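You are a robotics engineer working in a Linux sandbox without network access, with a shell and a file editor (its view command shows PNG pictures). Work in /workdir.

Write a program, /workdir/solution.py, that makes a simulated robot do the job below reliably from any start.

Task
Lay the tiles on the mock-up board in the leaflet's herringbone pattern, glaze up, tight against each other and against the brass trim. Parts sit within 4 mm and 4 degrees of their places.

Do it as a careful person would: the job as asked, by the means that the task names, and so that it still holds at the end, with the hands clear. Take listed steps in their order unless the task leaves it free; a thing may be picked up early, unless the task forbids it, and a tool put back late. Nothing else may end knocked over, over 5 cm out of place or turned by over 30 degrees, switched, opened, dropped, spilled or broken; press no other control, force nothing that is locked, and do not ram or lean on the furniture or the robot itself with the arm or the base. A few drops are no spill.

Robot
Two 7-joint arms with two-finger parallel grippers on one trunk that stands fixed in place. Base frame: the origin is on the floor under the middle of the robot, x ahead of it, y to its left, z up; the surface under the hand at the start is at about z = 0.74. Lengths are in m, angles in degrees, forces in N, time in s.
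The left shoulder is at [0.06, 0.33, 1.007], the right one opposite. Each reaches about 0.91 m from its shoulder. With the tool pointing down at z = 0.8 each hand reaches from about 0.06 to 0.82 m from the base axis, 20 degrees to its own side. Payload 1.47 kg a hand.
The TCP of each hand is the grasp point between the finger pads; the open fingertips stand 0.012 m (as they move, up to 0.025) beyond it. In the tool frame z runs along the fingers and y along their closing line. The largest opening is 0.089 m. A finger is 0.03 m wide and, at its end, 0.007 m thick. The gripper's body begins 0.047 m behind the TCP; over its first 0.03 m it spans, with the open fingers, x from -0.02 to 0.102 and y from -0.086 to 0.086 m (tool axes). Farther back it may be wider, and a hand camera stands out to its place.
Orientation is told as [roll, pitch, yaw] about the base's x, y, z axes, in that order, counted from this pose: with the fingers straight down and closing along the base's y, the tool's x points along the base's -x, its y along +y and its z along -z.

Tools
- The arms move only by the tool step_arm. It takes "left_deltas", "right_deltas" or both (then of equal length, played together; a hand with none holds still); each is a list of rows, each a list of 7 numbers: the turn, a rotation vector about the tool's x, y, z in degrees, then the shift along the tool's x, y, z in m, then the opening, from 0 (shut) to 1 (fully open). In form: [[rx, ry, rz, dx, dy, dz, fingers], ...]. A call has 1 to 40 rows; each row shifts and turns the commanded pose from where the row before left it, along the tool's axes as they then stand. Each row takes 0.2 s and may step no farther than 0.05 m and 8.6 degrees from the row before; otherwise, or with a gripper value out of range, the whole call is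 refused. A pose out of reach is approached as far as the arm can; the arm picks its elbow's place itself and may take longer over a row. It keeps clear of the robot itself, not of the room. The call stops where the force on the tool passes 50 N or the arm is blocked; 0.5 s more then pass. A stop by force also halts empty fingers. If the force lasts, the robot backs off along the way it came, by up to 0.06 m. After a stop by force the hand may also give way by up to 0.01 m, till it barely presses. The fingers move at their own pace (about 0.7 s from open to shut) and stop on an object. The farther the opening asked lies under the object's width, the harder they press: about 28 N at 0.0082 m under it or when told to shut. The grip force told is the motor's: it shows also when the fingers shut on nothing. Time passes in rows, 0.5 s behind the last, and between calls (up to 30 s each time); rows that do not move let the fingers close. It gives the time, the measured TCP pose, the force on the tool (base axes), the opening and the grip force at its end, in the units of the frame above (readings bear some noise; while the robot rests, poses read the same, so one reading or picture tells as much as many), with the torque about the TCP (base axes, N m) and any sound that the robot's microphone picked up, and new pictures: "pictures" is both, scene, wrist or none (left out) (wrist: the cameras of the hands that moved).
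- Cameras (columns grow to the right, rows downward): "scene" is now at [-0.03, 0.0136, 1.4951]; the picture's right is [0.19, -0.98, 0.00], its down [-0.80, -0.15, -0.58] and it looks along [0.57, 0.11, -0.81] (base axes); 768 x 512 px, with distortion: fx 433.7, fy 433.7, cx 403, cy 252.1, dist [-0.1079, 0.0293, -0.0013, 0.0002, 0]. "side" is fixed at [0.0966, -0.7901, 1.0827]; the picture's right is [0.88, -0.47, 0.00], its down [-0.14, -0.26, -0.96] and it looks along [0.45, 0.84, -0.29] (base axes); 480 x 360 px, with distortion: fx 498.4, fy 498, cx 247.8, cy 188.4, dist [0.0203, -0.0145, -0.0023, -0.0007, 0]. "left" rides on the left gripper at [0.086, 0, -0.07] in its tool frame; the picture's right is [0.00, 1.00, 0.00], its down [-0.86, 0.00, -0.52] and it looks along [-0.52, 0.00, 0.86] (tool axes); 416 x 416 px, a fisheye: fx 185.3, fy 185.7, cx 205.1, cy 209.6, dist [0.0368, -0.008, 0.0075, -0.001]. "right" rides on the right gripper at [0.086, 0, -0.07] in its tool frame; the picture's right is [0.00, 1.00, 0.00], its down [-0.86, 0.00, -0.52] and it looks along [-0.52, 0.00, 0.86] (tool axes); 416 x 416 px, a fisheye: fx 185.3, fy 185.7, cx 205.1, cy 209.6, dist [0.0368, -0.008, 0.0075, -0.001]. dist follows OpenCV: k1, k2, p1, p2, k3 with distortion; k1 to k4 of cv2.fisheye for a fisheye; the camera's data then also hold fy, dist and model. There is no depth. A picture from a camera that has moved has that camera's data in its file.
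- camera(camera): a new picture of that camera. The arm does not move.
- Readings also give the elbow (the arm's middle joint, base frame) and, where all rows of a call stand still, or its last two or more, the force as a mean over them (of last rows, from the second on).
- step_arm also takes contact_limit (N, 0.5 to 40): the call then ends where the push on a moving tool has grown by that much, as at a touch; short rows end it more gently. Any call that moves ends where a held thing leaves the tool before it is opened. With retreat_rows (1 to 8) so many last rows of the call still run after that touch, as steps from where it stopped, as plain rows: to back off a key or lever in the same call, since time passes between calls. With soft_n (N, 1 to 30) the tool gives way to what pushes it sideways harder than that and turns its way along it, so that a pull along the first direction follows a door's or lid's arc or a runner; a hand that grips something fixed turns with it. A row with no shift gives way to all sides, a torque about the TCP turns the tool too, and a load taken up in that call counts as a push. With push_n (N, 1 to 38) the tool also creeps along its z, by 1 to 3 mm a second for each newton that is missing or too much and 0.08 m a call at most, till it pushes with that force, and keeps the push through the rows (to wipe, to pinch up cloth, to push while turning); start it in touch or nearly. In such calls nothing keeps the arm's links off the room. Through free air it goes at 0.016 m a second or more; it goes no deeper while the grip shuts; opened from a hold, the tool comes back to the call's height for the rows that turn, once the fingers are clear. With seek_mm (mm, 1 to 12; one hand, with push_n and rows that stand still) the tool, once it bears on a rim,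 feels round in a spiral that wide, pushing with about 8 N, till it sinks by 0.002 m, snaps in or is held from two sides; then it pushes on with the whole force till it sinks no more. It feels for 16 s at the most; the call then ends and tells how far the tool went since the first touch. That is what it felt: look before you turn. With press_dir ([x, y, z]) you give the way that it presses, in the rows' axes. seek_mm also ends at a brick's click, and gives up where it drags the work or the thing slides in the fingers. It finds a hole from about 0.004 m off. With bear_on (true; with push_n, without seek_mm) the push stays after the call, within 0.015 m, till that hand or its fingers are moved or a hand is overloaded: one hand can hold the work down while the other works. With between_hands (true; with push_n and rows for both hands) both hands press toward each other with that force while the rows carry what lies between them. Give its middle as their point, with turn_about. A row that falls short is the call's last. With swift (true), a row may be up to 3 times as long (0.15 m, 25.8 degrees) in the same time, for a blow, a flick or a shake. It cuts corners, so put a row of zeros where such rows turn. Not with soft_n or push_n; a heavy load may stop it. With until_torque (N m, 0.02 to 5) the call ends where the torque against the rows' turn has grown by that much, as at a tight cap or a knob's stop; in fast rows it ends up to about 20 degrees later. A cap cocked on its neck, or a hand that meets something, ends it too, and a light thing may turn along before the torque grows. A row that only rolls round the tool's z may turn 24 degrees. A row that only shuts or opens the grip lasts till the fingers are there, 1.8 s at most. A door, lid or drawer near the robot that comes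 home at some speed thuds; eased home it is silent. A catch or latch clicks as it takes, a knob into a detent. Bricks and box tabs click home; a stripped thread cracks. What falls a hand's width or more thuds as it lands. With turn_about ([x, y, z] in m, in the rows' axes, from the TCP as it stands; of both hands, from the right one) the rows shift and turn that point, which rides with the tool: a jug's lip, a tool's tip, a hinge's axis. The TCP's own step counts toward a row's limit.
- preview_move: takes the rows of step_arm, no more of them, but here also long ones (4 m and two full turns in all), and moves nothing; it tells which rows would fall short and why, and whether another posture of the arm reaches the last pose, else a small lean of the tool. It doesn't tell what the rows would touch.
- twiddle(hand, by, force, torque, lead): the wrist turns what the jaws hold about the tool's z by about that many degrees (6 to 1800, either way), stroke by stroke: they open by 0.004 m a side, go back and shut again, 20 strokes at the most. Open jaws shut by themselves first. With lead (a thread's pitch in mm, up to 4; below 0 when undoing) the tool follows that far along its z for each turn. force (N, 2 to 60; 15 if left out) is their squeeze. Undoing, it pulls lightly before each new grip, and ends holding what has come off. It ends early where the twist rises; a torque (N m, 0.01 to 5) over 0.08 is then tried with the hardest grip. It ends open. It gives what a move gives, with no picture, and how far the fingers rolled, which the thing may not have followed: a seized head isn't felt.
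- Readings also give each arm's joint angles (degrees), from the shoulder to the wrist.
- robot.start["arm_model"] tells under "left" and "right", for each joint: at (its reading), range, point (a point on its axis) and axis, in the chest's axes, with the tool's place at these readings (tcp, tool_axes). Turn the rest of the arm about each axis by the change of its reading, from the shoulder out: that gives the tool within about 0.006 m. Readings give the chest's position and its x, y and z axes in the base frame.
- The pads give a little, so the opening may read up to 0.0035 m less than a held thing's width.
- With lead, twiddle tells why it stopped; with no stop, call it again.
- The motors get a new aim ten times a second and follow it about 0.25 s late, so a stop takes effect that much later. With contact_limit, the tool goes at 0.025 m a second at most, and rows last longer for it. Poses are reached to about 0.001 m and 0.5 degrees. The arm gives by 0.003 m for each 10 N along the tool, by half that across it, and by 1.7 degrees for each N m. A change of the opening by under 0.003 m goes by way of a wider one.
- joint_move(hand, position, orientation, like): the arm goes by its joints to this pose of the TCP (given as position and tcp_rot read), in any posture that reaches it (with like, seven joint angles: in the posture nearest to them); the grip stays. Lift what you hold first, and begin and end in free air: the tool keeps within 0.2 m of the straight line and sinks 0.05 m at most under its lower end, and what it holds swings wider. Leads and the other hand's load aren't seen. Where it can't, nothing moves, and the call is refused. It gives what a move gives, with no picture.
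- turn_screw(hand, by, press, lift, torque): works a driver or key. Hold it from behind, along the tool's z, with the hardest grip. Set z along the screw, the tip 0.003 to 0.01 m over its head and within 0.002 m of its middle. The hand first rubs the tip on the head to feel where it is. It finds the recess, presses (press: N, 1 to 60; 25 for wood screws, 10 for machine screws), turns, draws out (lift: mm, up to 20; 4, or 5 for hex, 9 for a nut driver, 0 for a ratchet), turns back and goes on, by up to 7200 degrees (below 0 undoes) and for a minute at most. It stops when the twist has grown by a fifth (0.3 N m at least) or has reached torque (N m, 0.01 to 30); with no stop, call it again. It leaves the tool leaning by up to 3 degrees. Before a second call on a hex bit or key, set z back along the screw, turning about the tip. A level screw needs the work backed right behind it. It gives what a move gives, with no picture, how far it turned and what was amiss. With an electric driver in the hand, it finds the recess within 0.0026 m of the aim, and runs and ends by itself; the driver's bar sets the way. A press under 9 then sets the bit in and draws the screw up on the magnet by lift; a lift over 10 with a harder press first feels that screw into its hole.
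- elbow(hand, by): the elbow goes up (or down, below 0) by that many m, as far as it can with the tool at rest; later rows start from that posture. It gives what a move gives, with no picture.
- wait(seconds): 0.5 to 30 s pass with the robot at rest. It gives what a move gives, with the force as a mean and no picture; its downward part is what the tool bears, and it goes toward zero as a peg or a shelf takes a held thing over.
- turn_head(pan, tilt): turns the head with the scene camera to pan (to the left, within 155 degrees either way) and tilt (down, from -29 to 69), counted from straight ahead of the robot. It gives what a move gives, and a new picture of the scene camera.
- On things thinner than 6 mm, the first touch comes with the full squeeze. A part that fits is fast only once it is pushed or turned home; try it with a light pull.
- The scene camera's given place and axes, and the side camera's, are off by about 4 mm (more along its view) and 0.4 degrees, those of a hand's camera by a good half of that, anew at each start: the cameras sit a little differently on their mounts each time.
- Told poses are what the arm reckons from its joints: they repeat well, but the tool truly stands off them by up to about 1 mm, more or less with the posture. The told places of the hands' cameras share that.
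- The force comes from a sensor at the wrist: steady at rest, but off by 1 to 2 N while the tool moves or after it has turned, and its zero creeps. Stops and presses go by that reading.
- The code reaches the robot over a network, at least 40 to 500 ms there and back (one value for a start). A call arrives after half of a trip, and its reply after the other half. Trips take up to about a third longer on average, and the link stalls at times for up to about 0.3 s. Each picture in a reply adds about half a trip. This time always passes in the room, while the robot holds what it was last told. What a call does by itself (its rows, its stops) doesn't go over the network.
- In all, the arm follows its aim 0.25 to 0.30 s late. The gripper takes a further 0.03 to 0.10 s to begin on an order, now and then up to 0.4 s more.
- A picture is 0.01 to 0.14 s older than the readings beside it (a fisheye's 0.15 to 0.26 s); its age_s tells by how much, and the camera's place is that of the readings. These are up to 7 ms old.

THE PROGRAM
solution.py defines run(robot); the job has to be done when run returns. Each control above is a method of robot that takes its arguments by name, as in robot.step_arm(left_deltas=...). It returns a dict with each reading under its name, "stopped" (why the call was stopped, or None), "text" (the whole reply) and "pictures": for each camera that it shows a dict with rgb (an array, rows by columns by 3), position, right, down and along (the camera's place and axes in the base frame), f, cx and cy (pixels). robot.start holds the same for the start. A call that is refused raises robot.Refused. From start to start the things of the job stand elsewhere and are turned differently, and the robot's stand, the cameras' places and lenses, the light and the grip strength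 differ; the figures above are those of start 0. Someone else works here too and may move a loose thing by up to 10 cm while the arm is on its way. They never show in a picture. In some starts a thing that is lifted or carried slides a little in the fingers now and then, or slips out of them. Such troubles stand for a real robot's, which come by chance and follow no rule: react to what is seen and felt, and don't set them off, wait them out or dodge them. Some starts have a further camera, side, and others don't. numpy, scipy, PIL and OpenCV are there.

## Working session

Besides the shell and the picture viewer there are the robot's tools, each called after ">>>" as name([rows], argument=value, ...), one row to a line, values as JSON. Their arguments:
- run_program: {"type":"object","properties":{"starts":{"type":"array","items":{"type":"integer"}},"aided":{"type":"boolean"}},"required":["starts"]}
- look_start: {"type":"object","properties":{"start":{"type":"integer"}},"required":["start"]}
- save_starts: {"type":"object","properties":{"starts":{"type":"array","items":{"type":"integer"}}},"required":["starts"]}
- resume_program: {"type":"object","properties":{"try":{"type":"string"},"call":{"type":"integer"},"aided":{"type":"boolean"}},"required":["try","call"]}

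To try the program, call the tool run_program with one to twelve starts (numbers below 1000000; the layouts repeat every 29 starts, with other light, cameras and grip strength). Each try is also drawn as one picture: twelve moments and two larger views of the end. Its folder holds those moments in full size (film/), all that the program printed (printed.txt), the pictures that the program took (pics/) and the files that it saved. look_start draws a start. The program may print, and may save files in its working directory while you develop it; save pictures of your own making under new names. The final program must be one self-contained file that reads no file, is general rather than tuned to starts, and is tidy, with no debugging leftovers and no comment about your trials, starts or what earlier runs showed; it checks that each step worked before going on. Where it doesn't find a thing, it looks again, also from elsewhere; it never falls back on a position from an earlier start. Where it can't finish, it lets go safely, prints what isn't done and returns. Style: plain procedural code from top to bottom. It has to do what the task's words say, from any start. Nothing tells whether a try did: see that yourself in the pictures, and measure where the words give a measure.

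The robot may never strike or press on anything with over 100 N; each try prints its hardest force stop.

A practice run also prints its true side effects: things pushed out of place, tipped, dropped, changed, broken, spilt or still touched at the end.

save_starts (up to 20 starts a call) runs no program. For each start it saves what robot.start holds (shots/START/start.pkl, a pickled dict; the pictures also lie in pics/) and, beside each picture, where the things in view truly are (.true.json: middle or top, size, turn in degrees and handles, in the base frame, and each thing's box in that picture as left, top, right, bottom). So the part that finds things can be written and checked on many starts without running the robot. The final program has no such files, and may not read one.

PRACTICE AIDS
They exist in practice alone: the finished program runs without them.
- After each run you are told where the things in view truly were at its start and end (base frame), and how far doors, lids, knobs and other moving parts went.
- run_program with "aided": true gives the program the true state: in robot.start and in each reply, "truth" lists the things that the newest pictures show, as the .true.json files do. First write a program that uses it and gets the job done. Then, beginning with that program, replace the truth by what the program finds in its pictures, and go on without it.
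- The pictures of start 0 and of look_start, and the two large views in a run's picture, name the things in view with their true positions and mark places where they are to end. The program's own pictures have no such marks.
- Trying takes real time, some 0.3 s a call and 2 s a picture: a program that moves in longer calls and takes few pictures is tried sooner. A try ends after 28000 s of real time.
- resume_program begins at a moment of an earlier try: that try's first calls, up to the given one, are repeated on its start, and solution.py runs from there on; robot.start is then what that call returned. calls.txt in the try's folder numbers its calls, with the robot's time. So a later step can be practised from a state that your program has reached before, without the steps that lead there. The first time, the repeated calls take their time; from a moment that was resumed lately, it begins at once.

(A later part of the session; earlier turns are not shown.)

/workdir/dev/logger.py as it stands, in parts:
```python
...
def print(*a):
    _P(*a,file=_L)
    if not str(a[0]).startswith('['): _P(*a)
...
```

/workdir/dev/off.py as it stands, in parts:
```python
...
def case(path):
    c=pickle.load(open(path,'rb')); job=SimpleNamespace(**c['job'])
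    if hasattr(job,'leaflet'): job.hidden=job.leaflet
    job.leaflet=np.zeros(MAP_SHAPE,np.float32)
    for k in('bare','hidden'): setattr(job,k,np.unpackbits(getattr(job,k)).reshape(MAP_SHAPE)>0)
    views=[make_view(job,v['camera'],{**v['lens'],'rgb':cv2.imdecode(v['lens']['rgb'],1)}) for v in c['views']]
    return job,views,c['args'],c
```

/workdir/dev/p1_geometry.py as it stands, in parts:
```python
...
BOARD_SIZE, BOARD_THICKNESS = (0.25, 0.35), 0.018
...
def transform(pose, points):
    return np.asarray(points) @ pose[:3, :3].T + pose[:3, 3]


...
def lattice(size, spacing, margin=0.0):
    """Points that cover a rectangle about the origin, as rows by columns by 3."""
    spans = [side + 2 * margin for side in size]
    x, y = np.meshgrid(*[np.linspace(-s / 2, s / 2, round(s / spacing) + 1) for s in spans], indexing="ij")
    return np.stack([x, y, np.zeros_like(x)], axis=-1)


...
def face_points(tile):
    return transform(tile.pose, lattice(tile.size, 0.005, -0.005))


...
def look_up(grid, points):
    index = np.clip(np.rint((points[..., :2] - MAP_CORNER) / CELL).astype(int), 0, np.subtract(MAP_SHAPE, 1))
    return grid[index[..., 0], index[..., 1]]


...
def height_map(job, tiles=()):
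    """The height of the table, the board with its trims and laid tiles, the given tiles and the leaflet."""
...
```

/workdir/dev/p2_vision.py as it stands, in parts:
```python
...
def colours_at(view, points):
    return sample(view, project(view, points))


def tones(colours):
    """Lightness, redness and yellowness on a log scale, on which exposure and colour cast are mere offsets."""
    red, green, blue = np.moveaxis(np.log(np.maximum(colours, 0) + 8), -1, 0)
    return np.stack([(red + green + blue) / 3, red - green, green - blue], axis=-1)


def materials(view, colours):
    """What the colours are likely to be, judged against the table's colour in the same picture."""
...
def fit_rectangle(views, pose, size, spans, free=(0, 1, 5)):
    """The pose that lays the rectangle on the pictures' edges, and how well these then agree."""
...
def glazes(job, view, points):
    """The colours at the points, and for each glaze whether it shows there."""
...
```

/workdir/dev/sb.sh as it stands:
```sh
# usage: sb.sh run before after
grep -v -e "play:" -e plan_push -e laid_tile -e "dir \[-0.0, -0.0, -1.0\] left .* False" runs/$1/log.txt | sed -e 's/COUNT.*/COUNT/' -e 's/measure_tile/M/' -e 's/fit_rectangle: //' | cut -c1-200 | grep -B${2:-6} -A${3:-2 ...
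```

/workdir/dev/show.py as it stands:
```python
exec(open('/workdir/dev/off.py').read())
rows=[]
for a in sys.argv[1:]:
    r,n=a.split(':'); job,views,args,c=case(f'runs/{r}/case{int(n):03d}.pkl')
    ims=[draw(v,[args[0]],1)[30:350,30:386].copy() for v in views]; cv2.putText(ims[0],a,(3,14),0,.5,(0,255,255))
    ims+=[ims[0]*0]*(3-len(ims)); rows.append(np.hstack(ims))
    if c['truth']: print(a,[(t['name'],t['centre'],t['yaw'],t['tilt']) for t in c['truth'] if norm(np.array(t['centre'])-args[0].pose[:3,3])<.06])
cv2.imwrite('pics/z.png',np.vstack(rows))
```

>>> run_program(starts=[59,68,69,70,71,72,73,74,75], aided=true)

```text
start 59: the program ran to its end; ended at 1126 s after 406 calls; force stops 0; side effects: none; picture: runs/012_start59/film.png
truly, at the start (base frame, m): green half tile middle [0.724, -0.478, 0.745], turned 157.0 degrees; white backsplash tile middle [0.672, 0.315, 0.745], turned -79.0 degrees; white backsplash tile middle [0.799, -0.333, 0.745], turned 112.0 degrees; white half tile middle [0.44, -0.165, 0.745], turned -40.0 degrees; green half tile middle [0.854, 0.282, 0.745], turned -23.0 degrees; green backsplash tile middle [0.374, 0.418, 0.745], turned 155.0 degrees; green backsplash tile middle [0.66, -0.244, 0.745], turned -67.0 degrees; green backsplash tile middle [0.398, 0.195, 0.745], turned 107.0 degrees; green half tile middle [0.615, 0.581, 0.745], turned 140.0 degrees; white half tile middle [0.574, -0.471, 0.745], turned -50.0 degrees; white backsplash tile middle [0.561, -0.329, 0.745], turned 73.0 degrees; white backsplash tile middle [0.784, 0.516, 0.745], turned -133.0 degrees; white backsplash tile middle [0.54, 0.341, 0.745], turned -103.0 degrees; green half tile middle [0.333, -0.305, 0.745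], turned -44.0 degrees; green backsplash tile middle [0.679, 0.451, 0.745], turned -88.0 degrees
truly, at the end (base frame, m): green half tile middle [0.685, -0.024, 0.763], turned -180.0 degrees; white backsplash tile middle [0.685, 0.101, 0.763], turned -90.0 degrees; white backsplash tile middle [0.536, 0.051, 0.763], turned 90.0 degrees; white half tile middle [0.586, 0.176, 0.763], turned 0.0 degrees; green half tile middle [0.535, -0.024, 0.763], turned 90.0 degrees; green backsplash tile middle [0.561, -0.074, 0.763], turned -180.0 degrees; green backsplash tile middle [0.611, 0.076, 0.763], turned 0.0 degrees; green backsplash tile middle [0.56, 0.126, 0.763], turned 180.0 degrees; green half tile middle [0.685, 0.176, 0.763], turned 90.0 degrees; white half tile middle [0.685, -0.073, 0.763], turned 0.0 degrees; white backsplash tile middle [0.636, -0.049, 0.763], turned 90.0 degrees; white backsplash tile middle [0.586, 0.001, 0.763], turned 90.0 degrees; white backsplash tile middle [0.636, 0.151, 0.763], turned -90.0 degrees; green half tile middle [0.536, 0.176, 0.763], turned 0.0 degrees; green backsplash tile middle [0.66, 0.026, 0.763], turned 0.0 degrees
All 15 tiles are laid and checked.

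start 68: the program ran to its end; ended at 895 s after 345 calls; force stops 0; side effects: none; picture: runs/012_start68/film.png
truly, at the start (base frame, m): green half tile middle [0.787, -0.396, 0.745], turned -31.0 degrees; white backsplash tile middle [0.721, 0.324, 0.745], turned -91.0 degrees; white backsplash tile middle [0.874, -0.224, 0.745], turned 26.0 degrees; white half tile middle [0.432, -0.073, 0.745], turned 14.0 degrees; green half tile middle [0.797, 0.284, 0.745], turned 80.0 degrees; green backsplash tile middle [0.572, 0.414, 0.745], turned -177.0 degrees; green backsplash tile middle [0.743, -0.197, 0.745], turned -85.0 degrees; green backsplash tile middle [0.381, 0.241, 0.745], turned -16.0 degrees; green half tile middle [0.554, 0.52, 0.745], turned 152.0 degrees; white half tile middle [0.552, -0.224, 0.745], turned 87.0 degrees; white backsplash tile middle [0.637, -0.2, 0.745], turned -101.0 degrees; white backsplash tile middle [0.734, 0.544, 0.745], turned -3.0 degrees; white backsplash tile middle [0.624, 0.306, 0.745], turned -69.0 degrees; green half tile middle [0.507, -0.422, 0.745], turned 38.0 degrees; green backsplash tile middle [0.744, 0.447, 0.745], turned -93.0 degrees
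truly, at the end (base frame, m): green half tile middle [0.735, -0.023, 0.763], turned 0.0 degrees; white backsplash tile middle [0.735, 0.101, 0.763], turned -90.0 degrees; white backsplash tile middle [0.585, 0.051, 0.763], turned 90.0 degrees; white half tile middle [0.636, 0.176, 0.763], turned 90.0 degrees; green half tile middle [0.585, -0.023, 0.763], turned 90.0 degrees; green backsplash tile middle [0.611, -0.073, 0.763], turned -180.0 degrees; green backsplash tile middle [0.71, 0.026, 0.763], turned -180.0 degrees; green backsplash tile middle [0.61, 0.126, 0.763], turned 0.0 degrees; green half tile middle [0.735, 0.176, 0.763], turned 90.0 degrees; white half tile middle [0.735, -0.074, 0.763], turned 90.0 degrees; white backsplash tile middle [0.686, -0.049, 0.763], turned -90.0 degrees; white backsplash tile middle [0.635, 0.002, 0.763], turned -90.0 degrees; white backsplash tile middle [0.686, 0.151, 0.763], turned -90.0 degrees; green half tile middle [0.586, 0.176, 0.763], turned 90.0 degrees; green backsplash tile middle [0.661, 0.076, 0.763], turned 0.0 degrees
All 15 tiles are laid and checked.

start 69: the program ran to its end; ended at 897 s after 343 calls; force stops 0; side effects: none; picture: runs/012_start69/film.png
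truly, at the start (base frame, m): green half tile middle [0.721, -0.376, 0.745], turned -28.0 degrees; white backsplash tile middle [0.664, 0.295, 0.745], turned 74.0 degrees; white backsplash tile middle [0.777, -0.222, 0.745], turned -5.0 degrees; white half tile middle [0.417, -0.269, 0.745], turned -50.0 degrees; green half tile middle [0.757, 0.355, 0.745], turned -45.0 degrees; green backsplash tile middle [0.399, 0.465, 0.745], turned -109.0 degrees; green backsplash tile middle [0.655, -0.25, 0.745], turned -90.0 degrees; green backsplash tile middle [0.447, 0.317, 0.745], turned -179.0 degrees; green half tile middle [0.526, 0.438, 0.745], turned 177.0 degrees; white half tile middle [0.618, -0.413, 0.745], turned -151.0 degrees; white backsplash tile middle [0.557, -0.208, 0.745], turned -12.0 degrees; white backsplash tile middle [0.747, 0.462, 0.745], turned 80.0 degrees; white backsplash tile middle [0.543, 0.299, 0.745], turned -92.0 degrees; green half tile middle [0.576, -0.293, 0.745], turned -111.0 degrees; green backsplash tile middle [0.668, 0.442, 0.745], turned -85.0 degrees
truly, at the end (base frame, m): green half tile middle [0.685, -0.024, 0.763], turned 0.0 degrees; white backsplash tile middle [0.636, 0.15, 0.763], turned 90.0 degrees; white backsplash tile middle [0.535, 0.051, 0.763], turned 90.0 degrees; white half tile middle [0.586, 0.175, 0.763], turned 0.0 degrees; green half tile middle [0.535, -0.023, 0.763], turned -90.0 degrees; green backsplash tile middle [0.561, -0.074, 0.763], turned -180.0 degrees; green backsplash tile middle [0.611, 0.076, 0.763], turned 180.0 degrees; green backsplash tile middle [0.66, 0.026, 0.763], turned -180.0 degrees; green half tile middle [0.685, 0.175, 0.763], turned -180.0 degrees; white half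 tile middle [0.685, -0.073, 0.763], turned -90.0 degrees; white backsplash tile middle [0.636, -0.049, 0.763], turned 90.0 degrees; white backsplash tile middle [0.585, 0.001, 0.763], turned 90.0 degrees; white backsplash tile middle [0.685, 0.101, 0.763], turned -90.0 degrees; green half tile middle [0.536, 0.175, 0.763], turned -90.0 degrees; green backsplash tile middle [0.561, 0.126, 0.763], turned 0.0 degrees
Setback: the fingers did not close on the green half tile
All 15 tiles are laid and checked.

start 70: the program ran to its end; ended at 1038 s after 355 calls; force stops 0; side effects: none; picture: runs/012_start70/film.png
truly, at the start (base frame, m): green half tile middle [0.728, -0.32, 0.745], turned 165.0 degrees; white backsplash tile middle [0.725, 0.304, 0.745], turned -94.0 degrees; white backsplash tile middle [0.822, -0.124, 0.745], turned -134.0 degrees; white half tile middle [0.623, -0.216, 0.745], turned -49.0 degrees; green half tile middle [0.825, 0.29, 0.745], turned -56.0 degrees; green backsplash tile middle [0.524, 0.535, 0.745], turned -56.0 degrees; green backsplash tile middle [0.724, -0.195, 0.745], turned -94.0 degrees; green backsplash tile middle [0.464, 0.304, 0.745], turned 169.0 degrees; green half tile middle [0.648, 0.481, 0.745], turned -159.0 degrees; white half tile middle [0.565, -0.309, 0.745], turned -145.0 degrees; white backsplash tile middle [0.488, -0.152, 0.745], turned -88.0 degrees; white backsplash tile middle [0.903, 0.418, 0.745], turned 164.0 degrees; white backsplash tile middle [0.64, 0.316, 0.745], turned -109.0 degrees; green half tile middle [0.425, -0.275, 0.745], turned 75.0 degrees; green backsplash tile middle [0.782, 0.471, 0.745], turned -89.0 degrees
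truly, at the end (base frame, m): green half tile middle [0.735, -0.024, 0.763], turned -180.0 degrees; white backsplash tile middle [0.735, 0.101, 0.763], turned -90.0 degrees; white backsplash tile middle [0.585, 0.051, 0.763], turned -90.0 degrees; white half tile middle [0.636, 0.176, 0.763], turned -90.0 degrees; green half tile middle [0.586, -0.023, 0.763], turned 180.0 degrees; green backsplash tile middle [0.661, 0.076, 0.763], turned 0.0 degrees; green backsplash tile middle [0.611, 0.126, 0.763], turned 180.0 degrees; green backsplash tile middle [0.71, 0.026, 0.763], turned -180.0 degrees; green half tile middle [0.735, 0.176, 0.763], turned -180.0 degrees; white half tile middle [0.735, -0.073, 0.763], turned -90.0 degrees; white backsplash tile middle [0.686, -0.049, 0.763], turned -90.0 degrees; white backsplash tile middle [0.635, 0.002, 0.763], turned 90.0 degrees; white backsplash tile middle [0.686, 0.151, 0.763], turned -90.0 degrees; green half tile middle [0.586, 0.176, 0.763], turned 90.0 degrees; green backsplash tile middle [0.61, -0.073, 0.763], turned 180.0 degrees
All 15 tiles are laid and checked.

start 71: the program ran to its end; ended at 946 s after 355 calls; force stops 0; side effects: none; picture: runs/012_start71/film.png
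truly, at the start (base frame, m): green half tile middle [0.616, -0.404, 0.745], turned 165.0 degrees; white backsplash tile middle [0.692, 0.259, 0.745], turned 112.0 degrees; white backsplash tile middle [0.777, -0.32, 0.745], turned 64.0 degrees; white half tile middle [0.366, -0.127, 0.745], turned 47.0 degrees; green half tile middle [0.828, 0.349, 0.745], turned -9.0 degrees; green backsplash tile middle [0.326, 0.338, 0.745], turned -118.0 degrees; green backsplash tile middle [0.657, -0.283, 0.745], turned -70.0 degrees; green backsplash tile middle [0.458, 0.237, 0.745], turned -112.0 degrees; green half tile middle [0.549, 0.363, 0.745], turned 107.0 degrees; white half tile middle [0.528, -0.484, 0.745], turned -61.0 degrees; white backsplash tile middle [0.575, -0.275, 0.745], turned -89.0 degrees; white backsplash tile middle [0.827, 0.47, 0.745], turned 32.0 degrees; white backsplash tile middle [0.55, 0.25, 0.745], turned -87.0 degrees; green half tile middle [0.373, -0.271, 0.745], turned 128.0 degrees; green backsplash tile middle [0.547, 0.498, 0.745], turned -62.0 degrees
truly, at the end (base frame, m): green half tile middle [0.685, -0.074, 0.763], turned -180.0 degrees; white backsplash tile middle [0.636, 0.1, 0.763], turned 90.0 degrees; white backsplash tile middle [0.585, -0.049, 0.763], turned 90.0 degrees; white half tile middle [0.586, 0.125, 0.763], turned 90.0 degrees; green half tile middle [0.536, -0.073, 0.763], turned -90.0 degrees; green backsplash tile middle [0.561, -0.124, 0.763], turned -180.0 degrees; green backsplash tile middle [0.611, 0.026, 0.763], turned 180.0 degrees; green backsplash tile middle [0.561, 0.076, 0.763], turned 0.0 degrees; green half tile middle [0.685, 0.125, 0.763], turned 90.0 degrees; white half tile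 middle [0.685, -0.123, 0.763], turned 0.0 degrees; white backsplash tile middle [0.636, -0.099, 0.763], turned -90.0 degrees; white backsplash tile middle [0.536, 0.001, 0.763], turned -90.0 degrees; white backsplash tile middle [0.685, 0.051, 0.763], turned -90.0 degrees; green half tile middle [0.536, 0.125, 0.763], turned 180.0 degrees; green backsplash tile middle [0.66, -0.024, 0.763], turned 0.0 degrees
Setback: the fingers did not close on the white half tile
All 15 tiles are laid and checked.

start 72: the program ran to its end; ended at 1106 s after 398 calls; force stops 0; side effects: none; picture: runs/012_start72/film.png
truly, at the start (base frame, m): green half tile middle [0.688, -0.452, 0.745], turned -117.0 degrees; white backsplash tile middle [0.659, 0.253, 0.745], turned -89.0 degrees; white backsplash tile middle [0.782, -0.317, 0.745], turned -30.0 degrees; white half tile middle [0.447, -0.288, 0.745], turned -53.0 degrees; green half tile middle [0.731, 0.267, 0.745], turned 16.0 degrees; green backsplash tile middle [0.31, 0.431, 0.745], turned -126.0 degrees; green backsplash tile middle [0.666, -0.29, 0.745], turned -102.0 degrees; green backsplash tile middle [0.333, 0.22, 0.745], turned 29.0 degrees; green half tile middle [0.469, 0.298, 0.745], turned -33.0 degrees; white half tile middle [0.559, -0.382, 0.745], turned 9.0 degrees; white backsplash tile middle [0.55, -0.278, 0.745], turned -56.0 degrees; white backsplash tile middle [0.856, 0.322, 0.745], turned 73.0 degrees; white backsplash tile middle [0.557, 0.263, 0.745], turned 93.0 degrees; green half tile middle [0.586, -0.515, 0.745], turned 141.0 degrees; green backsplash tile middle [0.701, 0.413, 0.745], turned 59.0 degrees
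truly, at the end (base frame, m): green half tile middle [0.536, -0.073, 0.763], turned -90.0 degrees; white backsplash tile middle [0.685, 0.051, 0.763], turned -90.0 degrees; white backsplash tile middle [0.586, -0.048, 0.763], turned -90.0 degrees; white half tile middle [0.586, 0.126, 0.763], turned -90.0 degrees; green half tile middle [0.685, 0.126, 0.763], turned 0.0 degrees; green backsplash tile middle [0.66, -0.024, 0.763], turned -180.0 degrees; green backsplash tile middle [0.561, -0.123, 0.763], turned 180.0 degrees; green backsplash tile middle [0.561, 0.076, 0.763], turned 180.0 degrees; green half tile middle [0.536, 0.126, 0.763], turned 0.0 degrees; white half tile middle [0.685, -0.124, 0.763], turned 0.0 degrees; white backsplash tile middle [0.636, -0.098, 0.763], turned -90.0 degrees; white backsplash tile middle [0.536, 0.001, 0.763], turned -90.0 degrees; white backsplash tile middle [0.636, 0.101, 0.763], turned 90.0 degrees; green half tile middle [0.685, -0.073, 0.763], turned -180.0 degrees; green backsplash tile middle [0.611, 0.026, 0.763], turned 0.0 degrees
Setback: a finger met something beside the green tile
Setback: the green half tile slipped out of the fingers
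Setback: the white tile slipped out of the fingers
Setback: the green half tile slipped out of the fingers
Setback: the green tile slipped out of the fingers
All 15 tiles are laid and checked.

start 73: the program ran to its end; ended at 3065 s after 985 calls; force stops 0; side effects: none; picture: runs/012_start73/film.png
truly, at the start (base frame, m): green half tile middle [0.706, -0.36, 0.745], turned -151.0 degrees; white backsplash tile middle [0.753, 0.344, 0.745], turned 92.0 degrees; white backsplash tile middle [0.822, -0.333, 0.745], turned -24.0 degrees; white half tile middle [0.455, -0.127, 0.745], turned -173.0 degrees; green half tile middle [0.849, 0.276, 0.745], turned -87.0 degrees; green backsplash tile middle [0.405, 0.422, 0.745], turned 170.0 degrees; green backsplash tile middle [0.767, -0.193, 0.745], turned 134.0 degrees; green backsplash tile middle [0.468, 0.283, 0.745], turned -95.0 degrees; green half tile middle [0.575, 0.363, 0.745], turned 117.0 degrees; white half tile middle [0.498, -0.248, 0.745], turned -72.0 degrees; white backsplash tile middle [0.626, -0.205, 0.745], turned -87.0 degrees; white backsplash tile middle [0.827, 0.488, 0.745], turned 70.0 degrees; white backsplash tile middle [0.664, 0.292, 0.745], turned -90.0 degrees; green half tile middle [0.359, -0.237, 0.745], turned 39.0 degrees; green backsplash tile middle [0.686, 0.541, 0.745], turned -112.0 degrees
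truly, at the end (base frame, m): green half tile middle [0.735, -0.023, 0.763], turned 180.0 degrees; white backsplash tile middle [0.686, 0.151, 0.763], turned 90.0 degrees; white backsplash tile middle [0.636, 0.001, 0.763], turned 90.0 degrees; white half tile middle [0.636, 0.176, 0.763], turned 180.0 degrees; green half tile middle [0.849, 0.276, 0.745], turned -87.0 degrees; green backsplash tile middle [0.66, 0.076, 0.763], turned 180.0 degrees; green backsplash tile middle [0.71, 0.026, 0.763], turned -180.0 degrees; green backsplash tile middle [0.611, 0.126, 0.763], turned 0.0 degrees; green half tile middle [0.735, 0.176, 0.763], turned 90.0 degrees; white half tile middle [0.735, -0.073, 0.763], turned -90.0 degrees; white backsplash tile middle [0.686, -0.048, 0.763], turned -90.0 degrees; white backsplash tile middle [0.571, 0.035, 0.763], turned 90.0 degrees; white backsplash tile middle [0.735, 0.101, 0.763], turned -90.0 degrees; green half tile middle [0.586, 0.176, 0.763], turned 90.0 degrees; green backsplash tile middle [0.686, 0.541, 0.745], turned -112.0 degrees
e tile is not where it was
Setback: the white tile is not where it was
Setback: the white tile is not where it was
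Setback: the white tile is not where it was
Setback: the white tile is not where it was
Setback: the white tile is not where it was
Setback: the white tile is not where it was
Setback: the white tile is not where it was
Setback: the white tile is not where it was
Setback: the white tile is not where it was
Setback: the white tile is not where it was
Setback: the white tile is not where it was
Setback: no tile to go on with is in sight and within reach
Setback: no tile to go on with is in sight and within reach
Setback: no tile to go on with is in sight and within reach
Setback: no tile to go on with is in sight and within reach
Setback: no tile to go on with is in sight and within reach
Setback: no tile to go on with is in sight and within reach
Setback: no tile to go on with is in sight and within reach
Setback: no tile to go on with is in sight and within reach
Setback: no tile to go on with is in sight and within reach
Setback: no tile to go on with is in sight and within reach
Setback: no tile to go on with is in sight and within reach
Setback: no tile to go on with is in sight and within reach
Setback: no tile to go on with is in sight and within reach
Setback: no tile to go on with is in sight and within reach
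Setback: no tile to go on with is in sight and within reach
Setback: no tile to go on with is in sight and within reach
Setback: no tile to go on with is in sight and within reach
Setback: no tile to go on with is in sight and within reach
Setback: no tile to go on with is in sight and within reach
Setback: no tile to go on with is in sight and within reach
Setback: no tile to go on with is in sight and within reach
Setback: no tile to go on with is in sight and within reach
Setback: no tile to go on with is in sight and within reach
Setback: no tile to go on with is in sight and within reach
Setback: no tile to go on with is in sight and within reach
Setback: no tile to go on with is in sight and within reach
Setback: no tile to go on with is in sight and within reach
Setback: no tile to go on with is in sight and within reach
Setback: no tile to go on with is in sight and within reach
Setback: no tile to go on with is in sight and within reach
Setback: no tile to go on with is in sight and within reach
Setback: no tile to go on with is in sight and within reach
Not done: 3 of 15 tiles are not laid, and the rest may not be tight.

start 74: the program ran to its end; ended at 1016 s after 368 calls; force stops 0; side effects: none; picture: runs/012_start74/film.png
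truly, at the start (base frame, m): green half tile middle [0.675, -0.384, 0.745], turned -162.0 degrees; white backsplash tile middle [0.758, 0.265, 0.745], turned -177.0 degrees; white backsplash tile middle [0.782, -0.357, 0.745], turned -88.0 degrees; white half tile middle [0.505, -0.216, 0.745], turned -72.0 degrees; green half tile middle [0.846, 0.106, 0.745], turned -159.0 degrees; green backsplash tile middle [0.516, 0.382, 0.745], turned -119.0 degrees; green backsplash tile middle [0.701, -0.263, 0.745], turned -98.0 degrees; green backsplash tile middle [0.405, 0.209, 0.745], turned -173.0 degrees; green half tile middle [0.616, 0.456, 0.745], turned 12.0 degrees; white half tile middle [0.519, -0.484, 0.745], turned 118.0 degrees; white backsplash tile middle [0.61, -0.257, 0.745], turned -96.0 degrees; white backsplash tile middle [0.861, 0.432, 0.745], turned -23.0 degrees; white backsplash tile middle [0.63, 0.274, 0.745], turned -88.0 degrees; green half tile middle [0.522, -0.362, 0.745], turned -106.0 degrees; green backsplash tile middle [0.735, 0.438, 0.745], turned -69.0 degrees
truly, at the end (base frame, m): green half tile middle [0.735, -0.074, 0.763], turned -180.0 degrees; white backsplash tile middle [0.686, 0.1, 0.763], turned 90.0 degrees; white backsplash tile middle [0.585, 0.001, 0.763], turned -90.0 degrees; white half tile middle [0.636, 0.125, 0.763], turned 0.0 degrees; green half tile middle [0.586, -0.073, 0.763], turned 90.0 degrees; green backsplash tile middle [0.61, -0.123, 0.763], turned 180.0 degrees; green backsplash tile middle [0.611, 0.076, 0.763], turned 180.0 degrees; green backsplash tile middle [0.71, -0.024, 0.763], turned 0.0 degrees; green half tile middle [0.735, 0.125, 0.763], turned 0.0 degrees; white half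 tile middle [0.735, -0.125, 0.763], turned -180.0 degrees; white backsplash tile middle [0.686, -0.099, 0.763], turned -90.0 degrees; white backsplash tile middle [0.636, -0.049, 0.763], turned -90.0 degrees; white backsplash tile middle [0.735, 0.051, 0.763], turned -90.0 degrees; green half tile middle [0.586, 0.125, 0.763], turned -90.0 degrees; green backsplash tile middle [0.661, 0.026, 0.763], turned 0.0 degrees
Setback: the white tile slipped out of the fingers
All 15 tiles are laid and checked.

start 75: the program ran to its end; ended at 980 s after 331 calls; force stops 0; side effects: none; picture: runs/012_start75/film.png
truly, at the start (base frame, m): green half tile middle [0.709, -0.487, 0.745], turned 114.0 degrees; white backsplash tile middle [0.646, 0.213, 0.745], turned -90.0 degrees; white backsplash tile middle [0.852, -0.36, 0.745], turned -153.0 degrees; white half tile middle [0.359, -0.276, 0.745], turned 58.0 degrees; green half tile middle [0.772, 0.15, 0.745], turned 155.0 degrees; green backsplash tile middle [0.344, 0.307, 0.745], turned 135.0 degrees; green backsplash tile middle [0.72, -0.32, 0.745], turned 42.0 degrees; green backsplash tile middle [0.467, 0.234, 0.745], turned -74.0 degrees; green half tile middle [0.461, 0.339, 0.745], turned 94.0 degrees; white half tile middle [0.475, -0.392, 0.745], turned -54.0 degrees; white backsplash tile middle [0.569, -0.323, 0.745], turned 76.0 degrees; white backsplash tile middle [0.874, 0.346, 0.745], turned -150.0 degrees; white backsplash tile middle [0.57, 0.2, 0.745], turned -84.0 degrees; green half tile middle [0.585, -0.479, 0.745], turned -104.0 degrees; green backsplash tile middle [0.593, 0.467, 0.745], turned -122.0 degrees
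truly, at the end (base frame, m): green half tile middle [0.685, -0.123, 0.763], turned -180.0 degrees; white backsplash tile middle [0.636, 0.051, 0.763], turned -90.0 degrees; white backsplash tile middle [0.586, -0.098, 0.763], turned -90.0 degrees; white half tile middle [0.586, 0.076, 0.763], turned 90.0 degrees; green half tile middle [0.536, -0.123, 0.763], turned 90.0 degrees; green backsplash tile middle [0.66, -0.074, 0.763], turned 0.0 degrees; green backsplash tile middle [0.611, -0.024, 0.763], turned 0.0 degrees; green backsplash tile middle [0.561, 0.026, 0.763], turned 0.0 degrees; green half tile middle [0.685, 0.076, 0.763], turned 90.0 degrees; white half tile middle [0.685, -0.173, 0.763], turned 0.0 degrees; white backsplash tile middle [0.685, 0.001, 0.763], turned 90.0 degrees; white backsplash tile middle [0.536, -0.049, 0.763], turned 90.0 degrees; white backsplash tile middle [0.636, -0.148, 0.763], turned -90.0 degrees; green half tile middle [0.536, 0.076, 0.763], turned -90.0 degrees; green backsplash tile middle [0.561, -0.173, 0.763], turned 180.0 degrees
All 15 tiles are laid and checked.
```

```bash
cd /workdir; bash dev/sb.sh 012_start73 5 5 | head -24; n=$(grep -m1 -o "measure_tile: #[0-9]* None" runs/012_start73/log.txt | grep -o "[0-9]*"); python3 dev/show.py 012_start73:$n; cat > dev/t27.py <<'E'
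exec(open('/workdir/dev/off.py').read())
job,views,(e,),c=case(f'runs/012_start73/case{int(sys.argv[1]):03d}.pkl')
for v in views:
    col,g=glazes(job,v,face_points(e)); m=materials(v,col); T=tones(col)-v.table_tone
    spots = transform(job.board, lattice(BOARD_SIZE, 0.01, -0.006)); bc=colours_at(v,spots); b=materials(v,bc); bare=b.pale&(look_up(height_map(job), spots) < job.board[2, 3] + 0.003)
    print(np.median(col,(0,1)),np.median(T,(0,1)),m.pale.mean(),g['white'].mean(),'board',bare.sum(),np.percentile(b.light[bare],[10,25,50,75,90]),fit_rectangle([v],e.pose,e.face,(7,4,3))[1])
E
python3 dev/t27.py $n; bash dev/sb.sh 012_start72 4 3 | head -9
```

```text
[644.3] take_stock: laid 11 loose 4 strays []
[644.3] choose: white tile [0.8222, -0.3339, 0.7499] yaw 156.4 tilt 0.0 
[652.9] confirm_tile: #12 white tile [0.822, -0.3345, 0.7499] yaw 156.2 tilt 0.0 | true white b d=[-0.0, -1.5, -0.1] yaw -24.0 tilt 0 a=0.94 off 1
[652.9] carry: right lean 20 open 0.07 spot [ 0.621 -0.014  0.768] cost 3.9
[672.6] M: #13 white tile [0.797, -0.2981, 0.7499] yaw 169.6 tilt 0.0 | true white b d=[-1.0, -1.1, -0.1] yaw -10.0 tilt 0 a=0.94 off 97 cpu 2.5
Setback: the white tile slipped out of the fingers
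[681.8] take_stock: laid 11 loose 4 strays []
[681.8] choose: white tile [0.7989, -0.2974, 0.7499] yaw 169.4 tilt 0.0 
[689.6] confirm_tile: #14 white tile [0.7986, -0.2992, 0.7499] yaw 169.4 tilt 0.0 | true white b d=[0.6, -2.2, -0.1] yaw -10.0 tilt 0 a=0.89 off 2
[689.6] carry: right lean 10 open 0.07 spot [ 0.621 -0.014  0.768] cost 2.6
[] in hand [0.6 0.  4.8] 10.1 deg, agree 0.60
--
[741.2] drag: left lean 30 open 0.015 spot [0.817 0.517 0.75 ] cost 30.3
[745.7] feel:   dir [-0.0, -0.0, -1.0] left 0.6 True
[750.9] confirm_tile: #17 white tile [0.8198, 0.5152, 0.7499] yaw 70.5 tilt 0.0 | true white b d=[0.8, 0.2, -0.1] yaw 70.0 tilt 0 a=0.79 off 3
[750.9] carry: left lean 40 open 0.07 spot [0.571 0.036 0.768] cost 8.0
[772.6] M: #18 white tile [0.643, 0.2533, 0.7584] yaw 3.2 tilt 21.6 | true white b d=[0.1, -0.5, -0.2] yaw 3.0 tilt 158 a=0.64 off 43 cpu 5.0
Setback: the white tile slipped out of the fingers
[783.8] take_stock: laid 12 loose 3 strays ['white tile [0.643, 0.2533, 0.7584] yaw 3.2 tilt 21.6']
[783.8] choose: white tile [0.643, 0.2533, 0.7584] yaw 3.2 tilt 21.6 
[791.0] confirm_tile: #19 None
[801.0] M: #20 None cpu 4.3
Setback: the white tile is not where it was
[810.5] take_stock: laid 12 loose 3 strays []
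012_start73:20 [('white backsplash tile', [0.643, 0.252, 0.754], 3.0, 158)]
[177.2345 173.2456 150.4114] [ 0.4258 -0.129  -0.0555] 1.0 0.9707602339181286 board 197 [0.3091 0.4153 0.4676 0.5239 0.5476] 0.4825464248268432
[178.2537 173.9166 151.0601] [ 0.3991 -0.1226 -0.0505] 1.0 0.9883040935672515 board 241 [0.3548 0.4261 0.5248 0.5968 0.6175] 0.4715598014630461
[165.4214 161.331  139.649 ] [ 0.385  -0.1304 -0.0609] 1.0 0.7076023391812866 board 57 [0.3354 0.3844 0.4337 0.474  0.5094] 0.6361794925977191
[337.2] take_stock: laid 5 loose 10 strays []
[337.2] choose: green tile [0.6659, -0.29, 0.7501] yaw 78.3 tilt 0.0 
[344.6] confirm_tile: #11 green tile [0.6664, -0.2926, 0.7501] yaw 78.1 tilt 0.0 | true green b d=[0.4, -2.6, 0.1] yaw -102.0 tilt 0 a=0.90 off 3
[344.6] carry: right lean 0 open 0.07 spot [0.545 0.06  0.768] cost 2.1
Setback: a finger met something beside the green tile
[356.6] take_stock: laid 5 loose 10 strays []
[356.6] choose: green tile [0.3339, 0.2202, 0.7501] yaw 29.0 tilt 0.0 
[365.5] confirm_tile: #12 green tile [0.3336, 0.2208, 0.7501] yaw 28.7 tilt 0.0 | true green b d=[0.6, 0.8, 0.1] yaw 29.0 tilt 0 a=0.88 off 1
--
```

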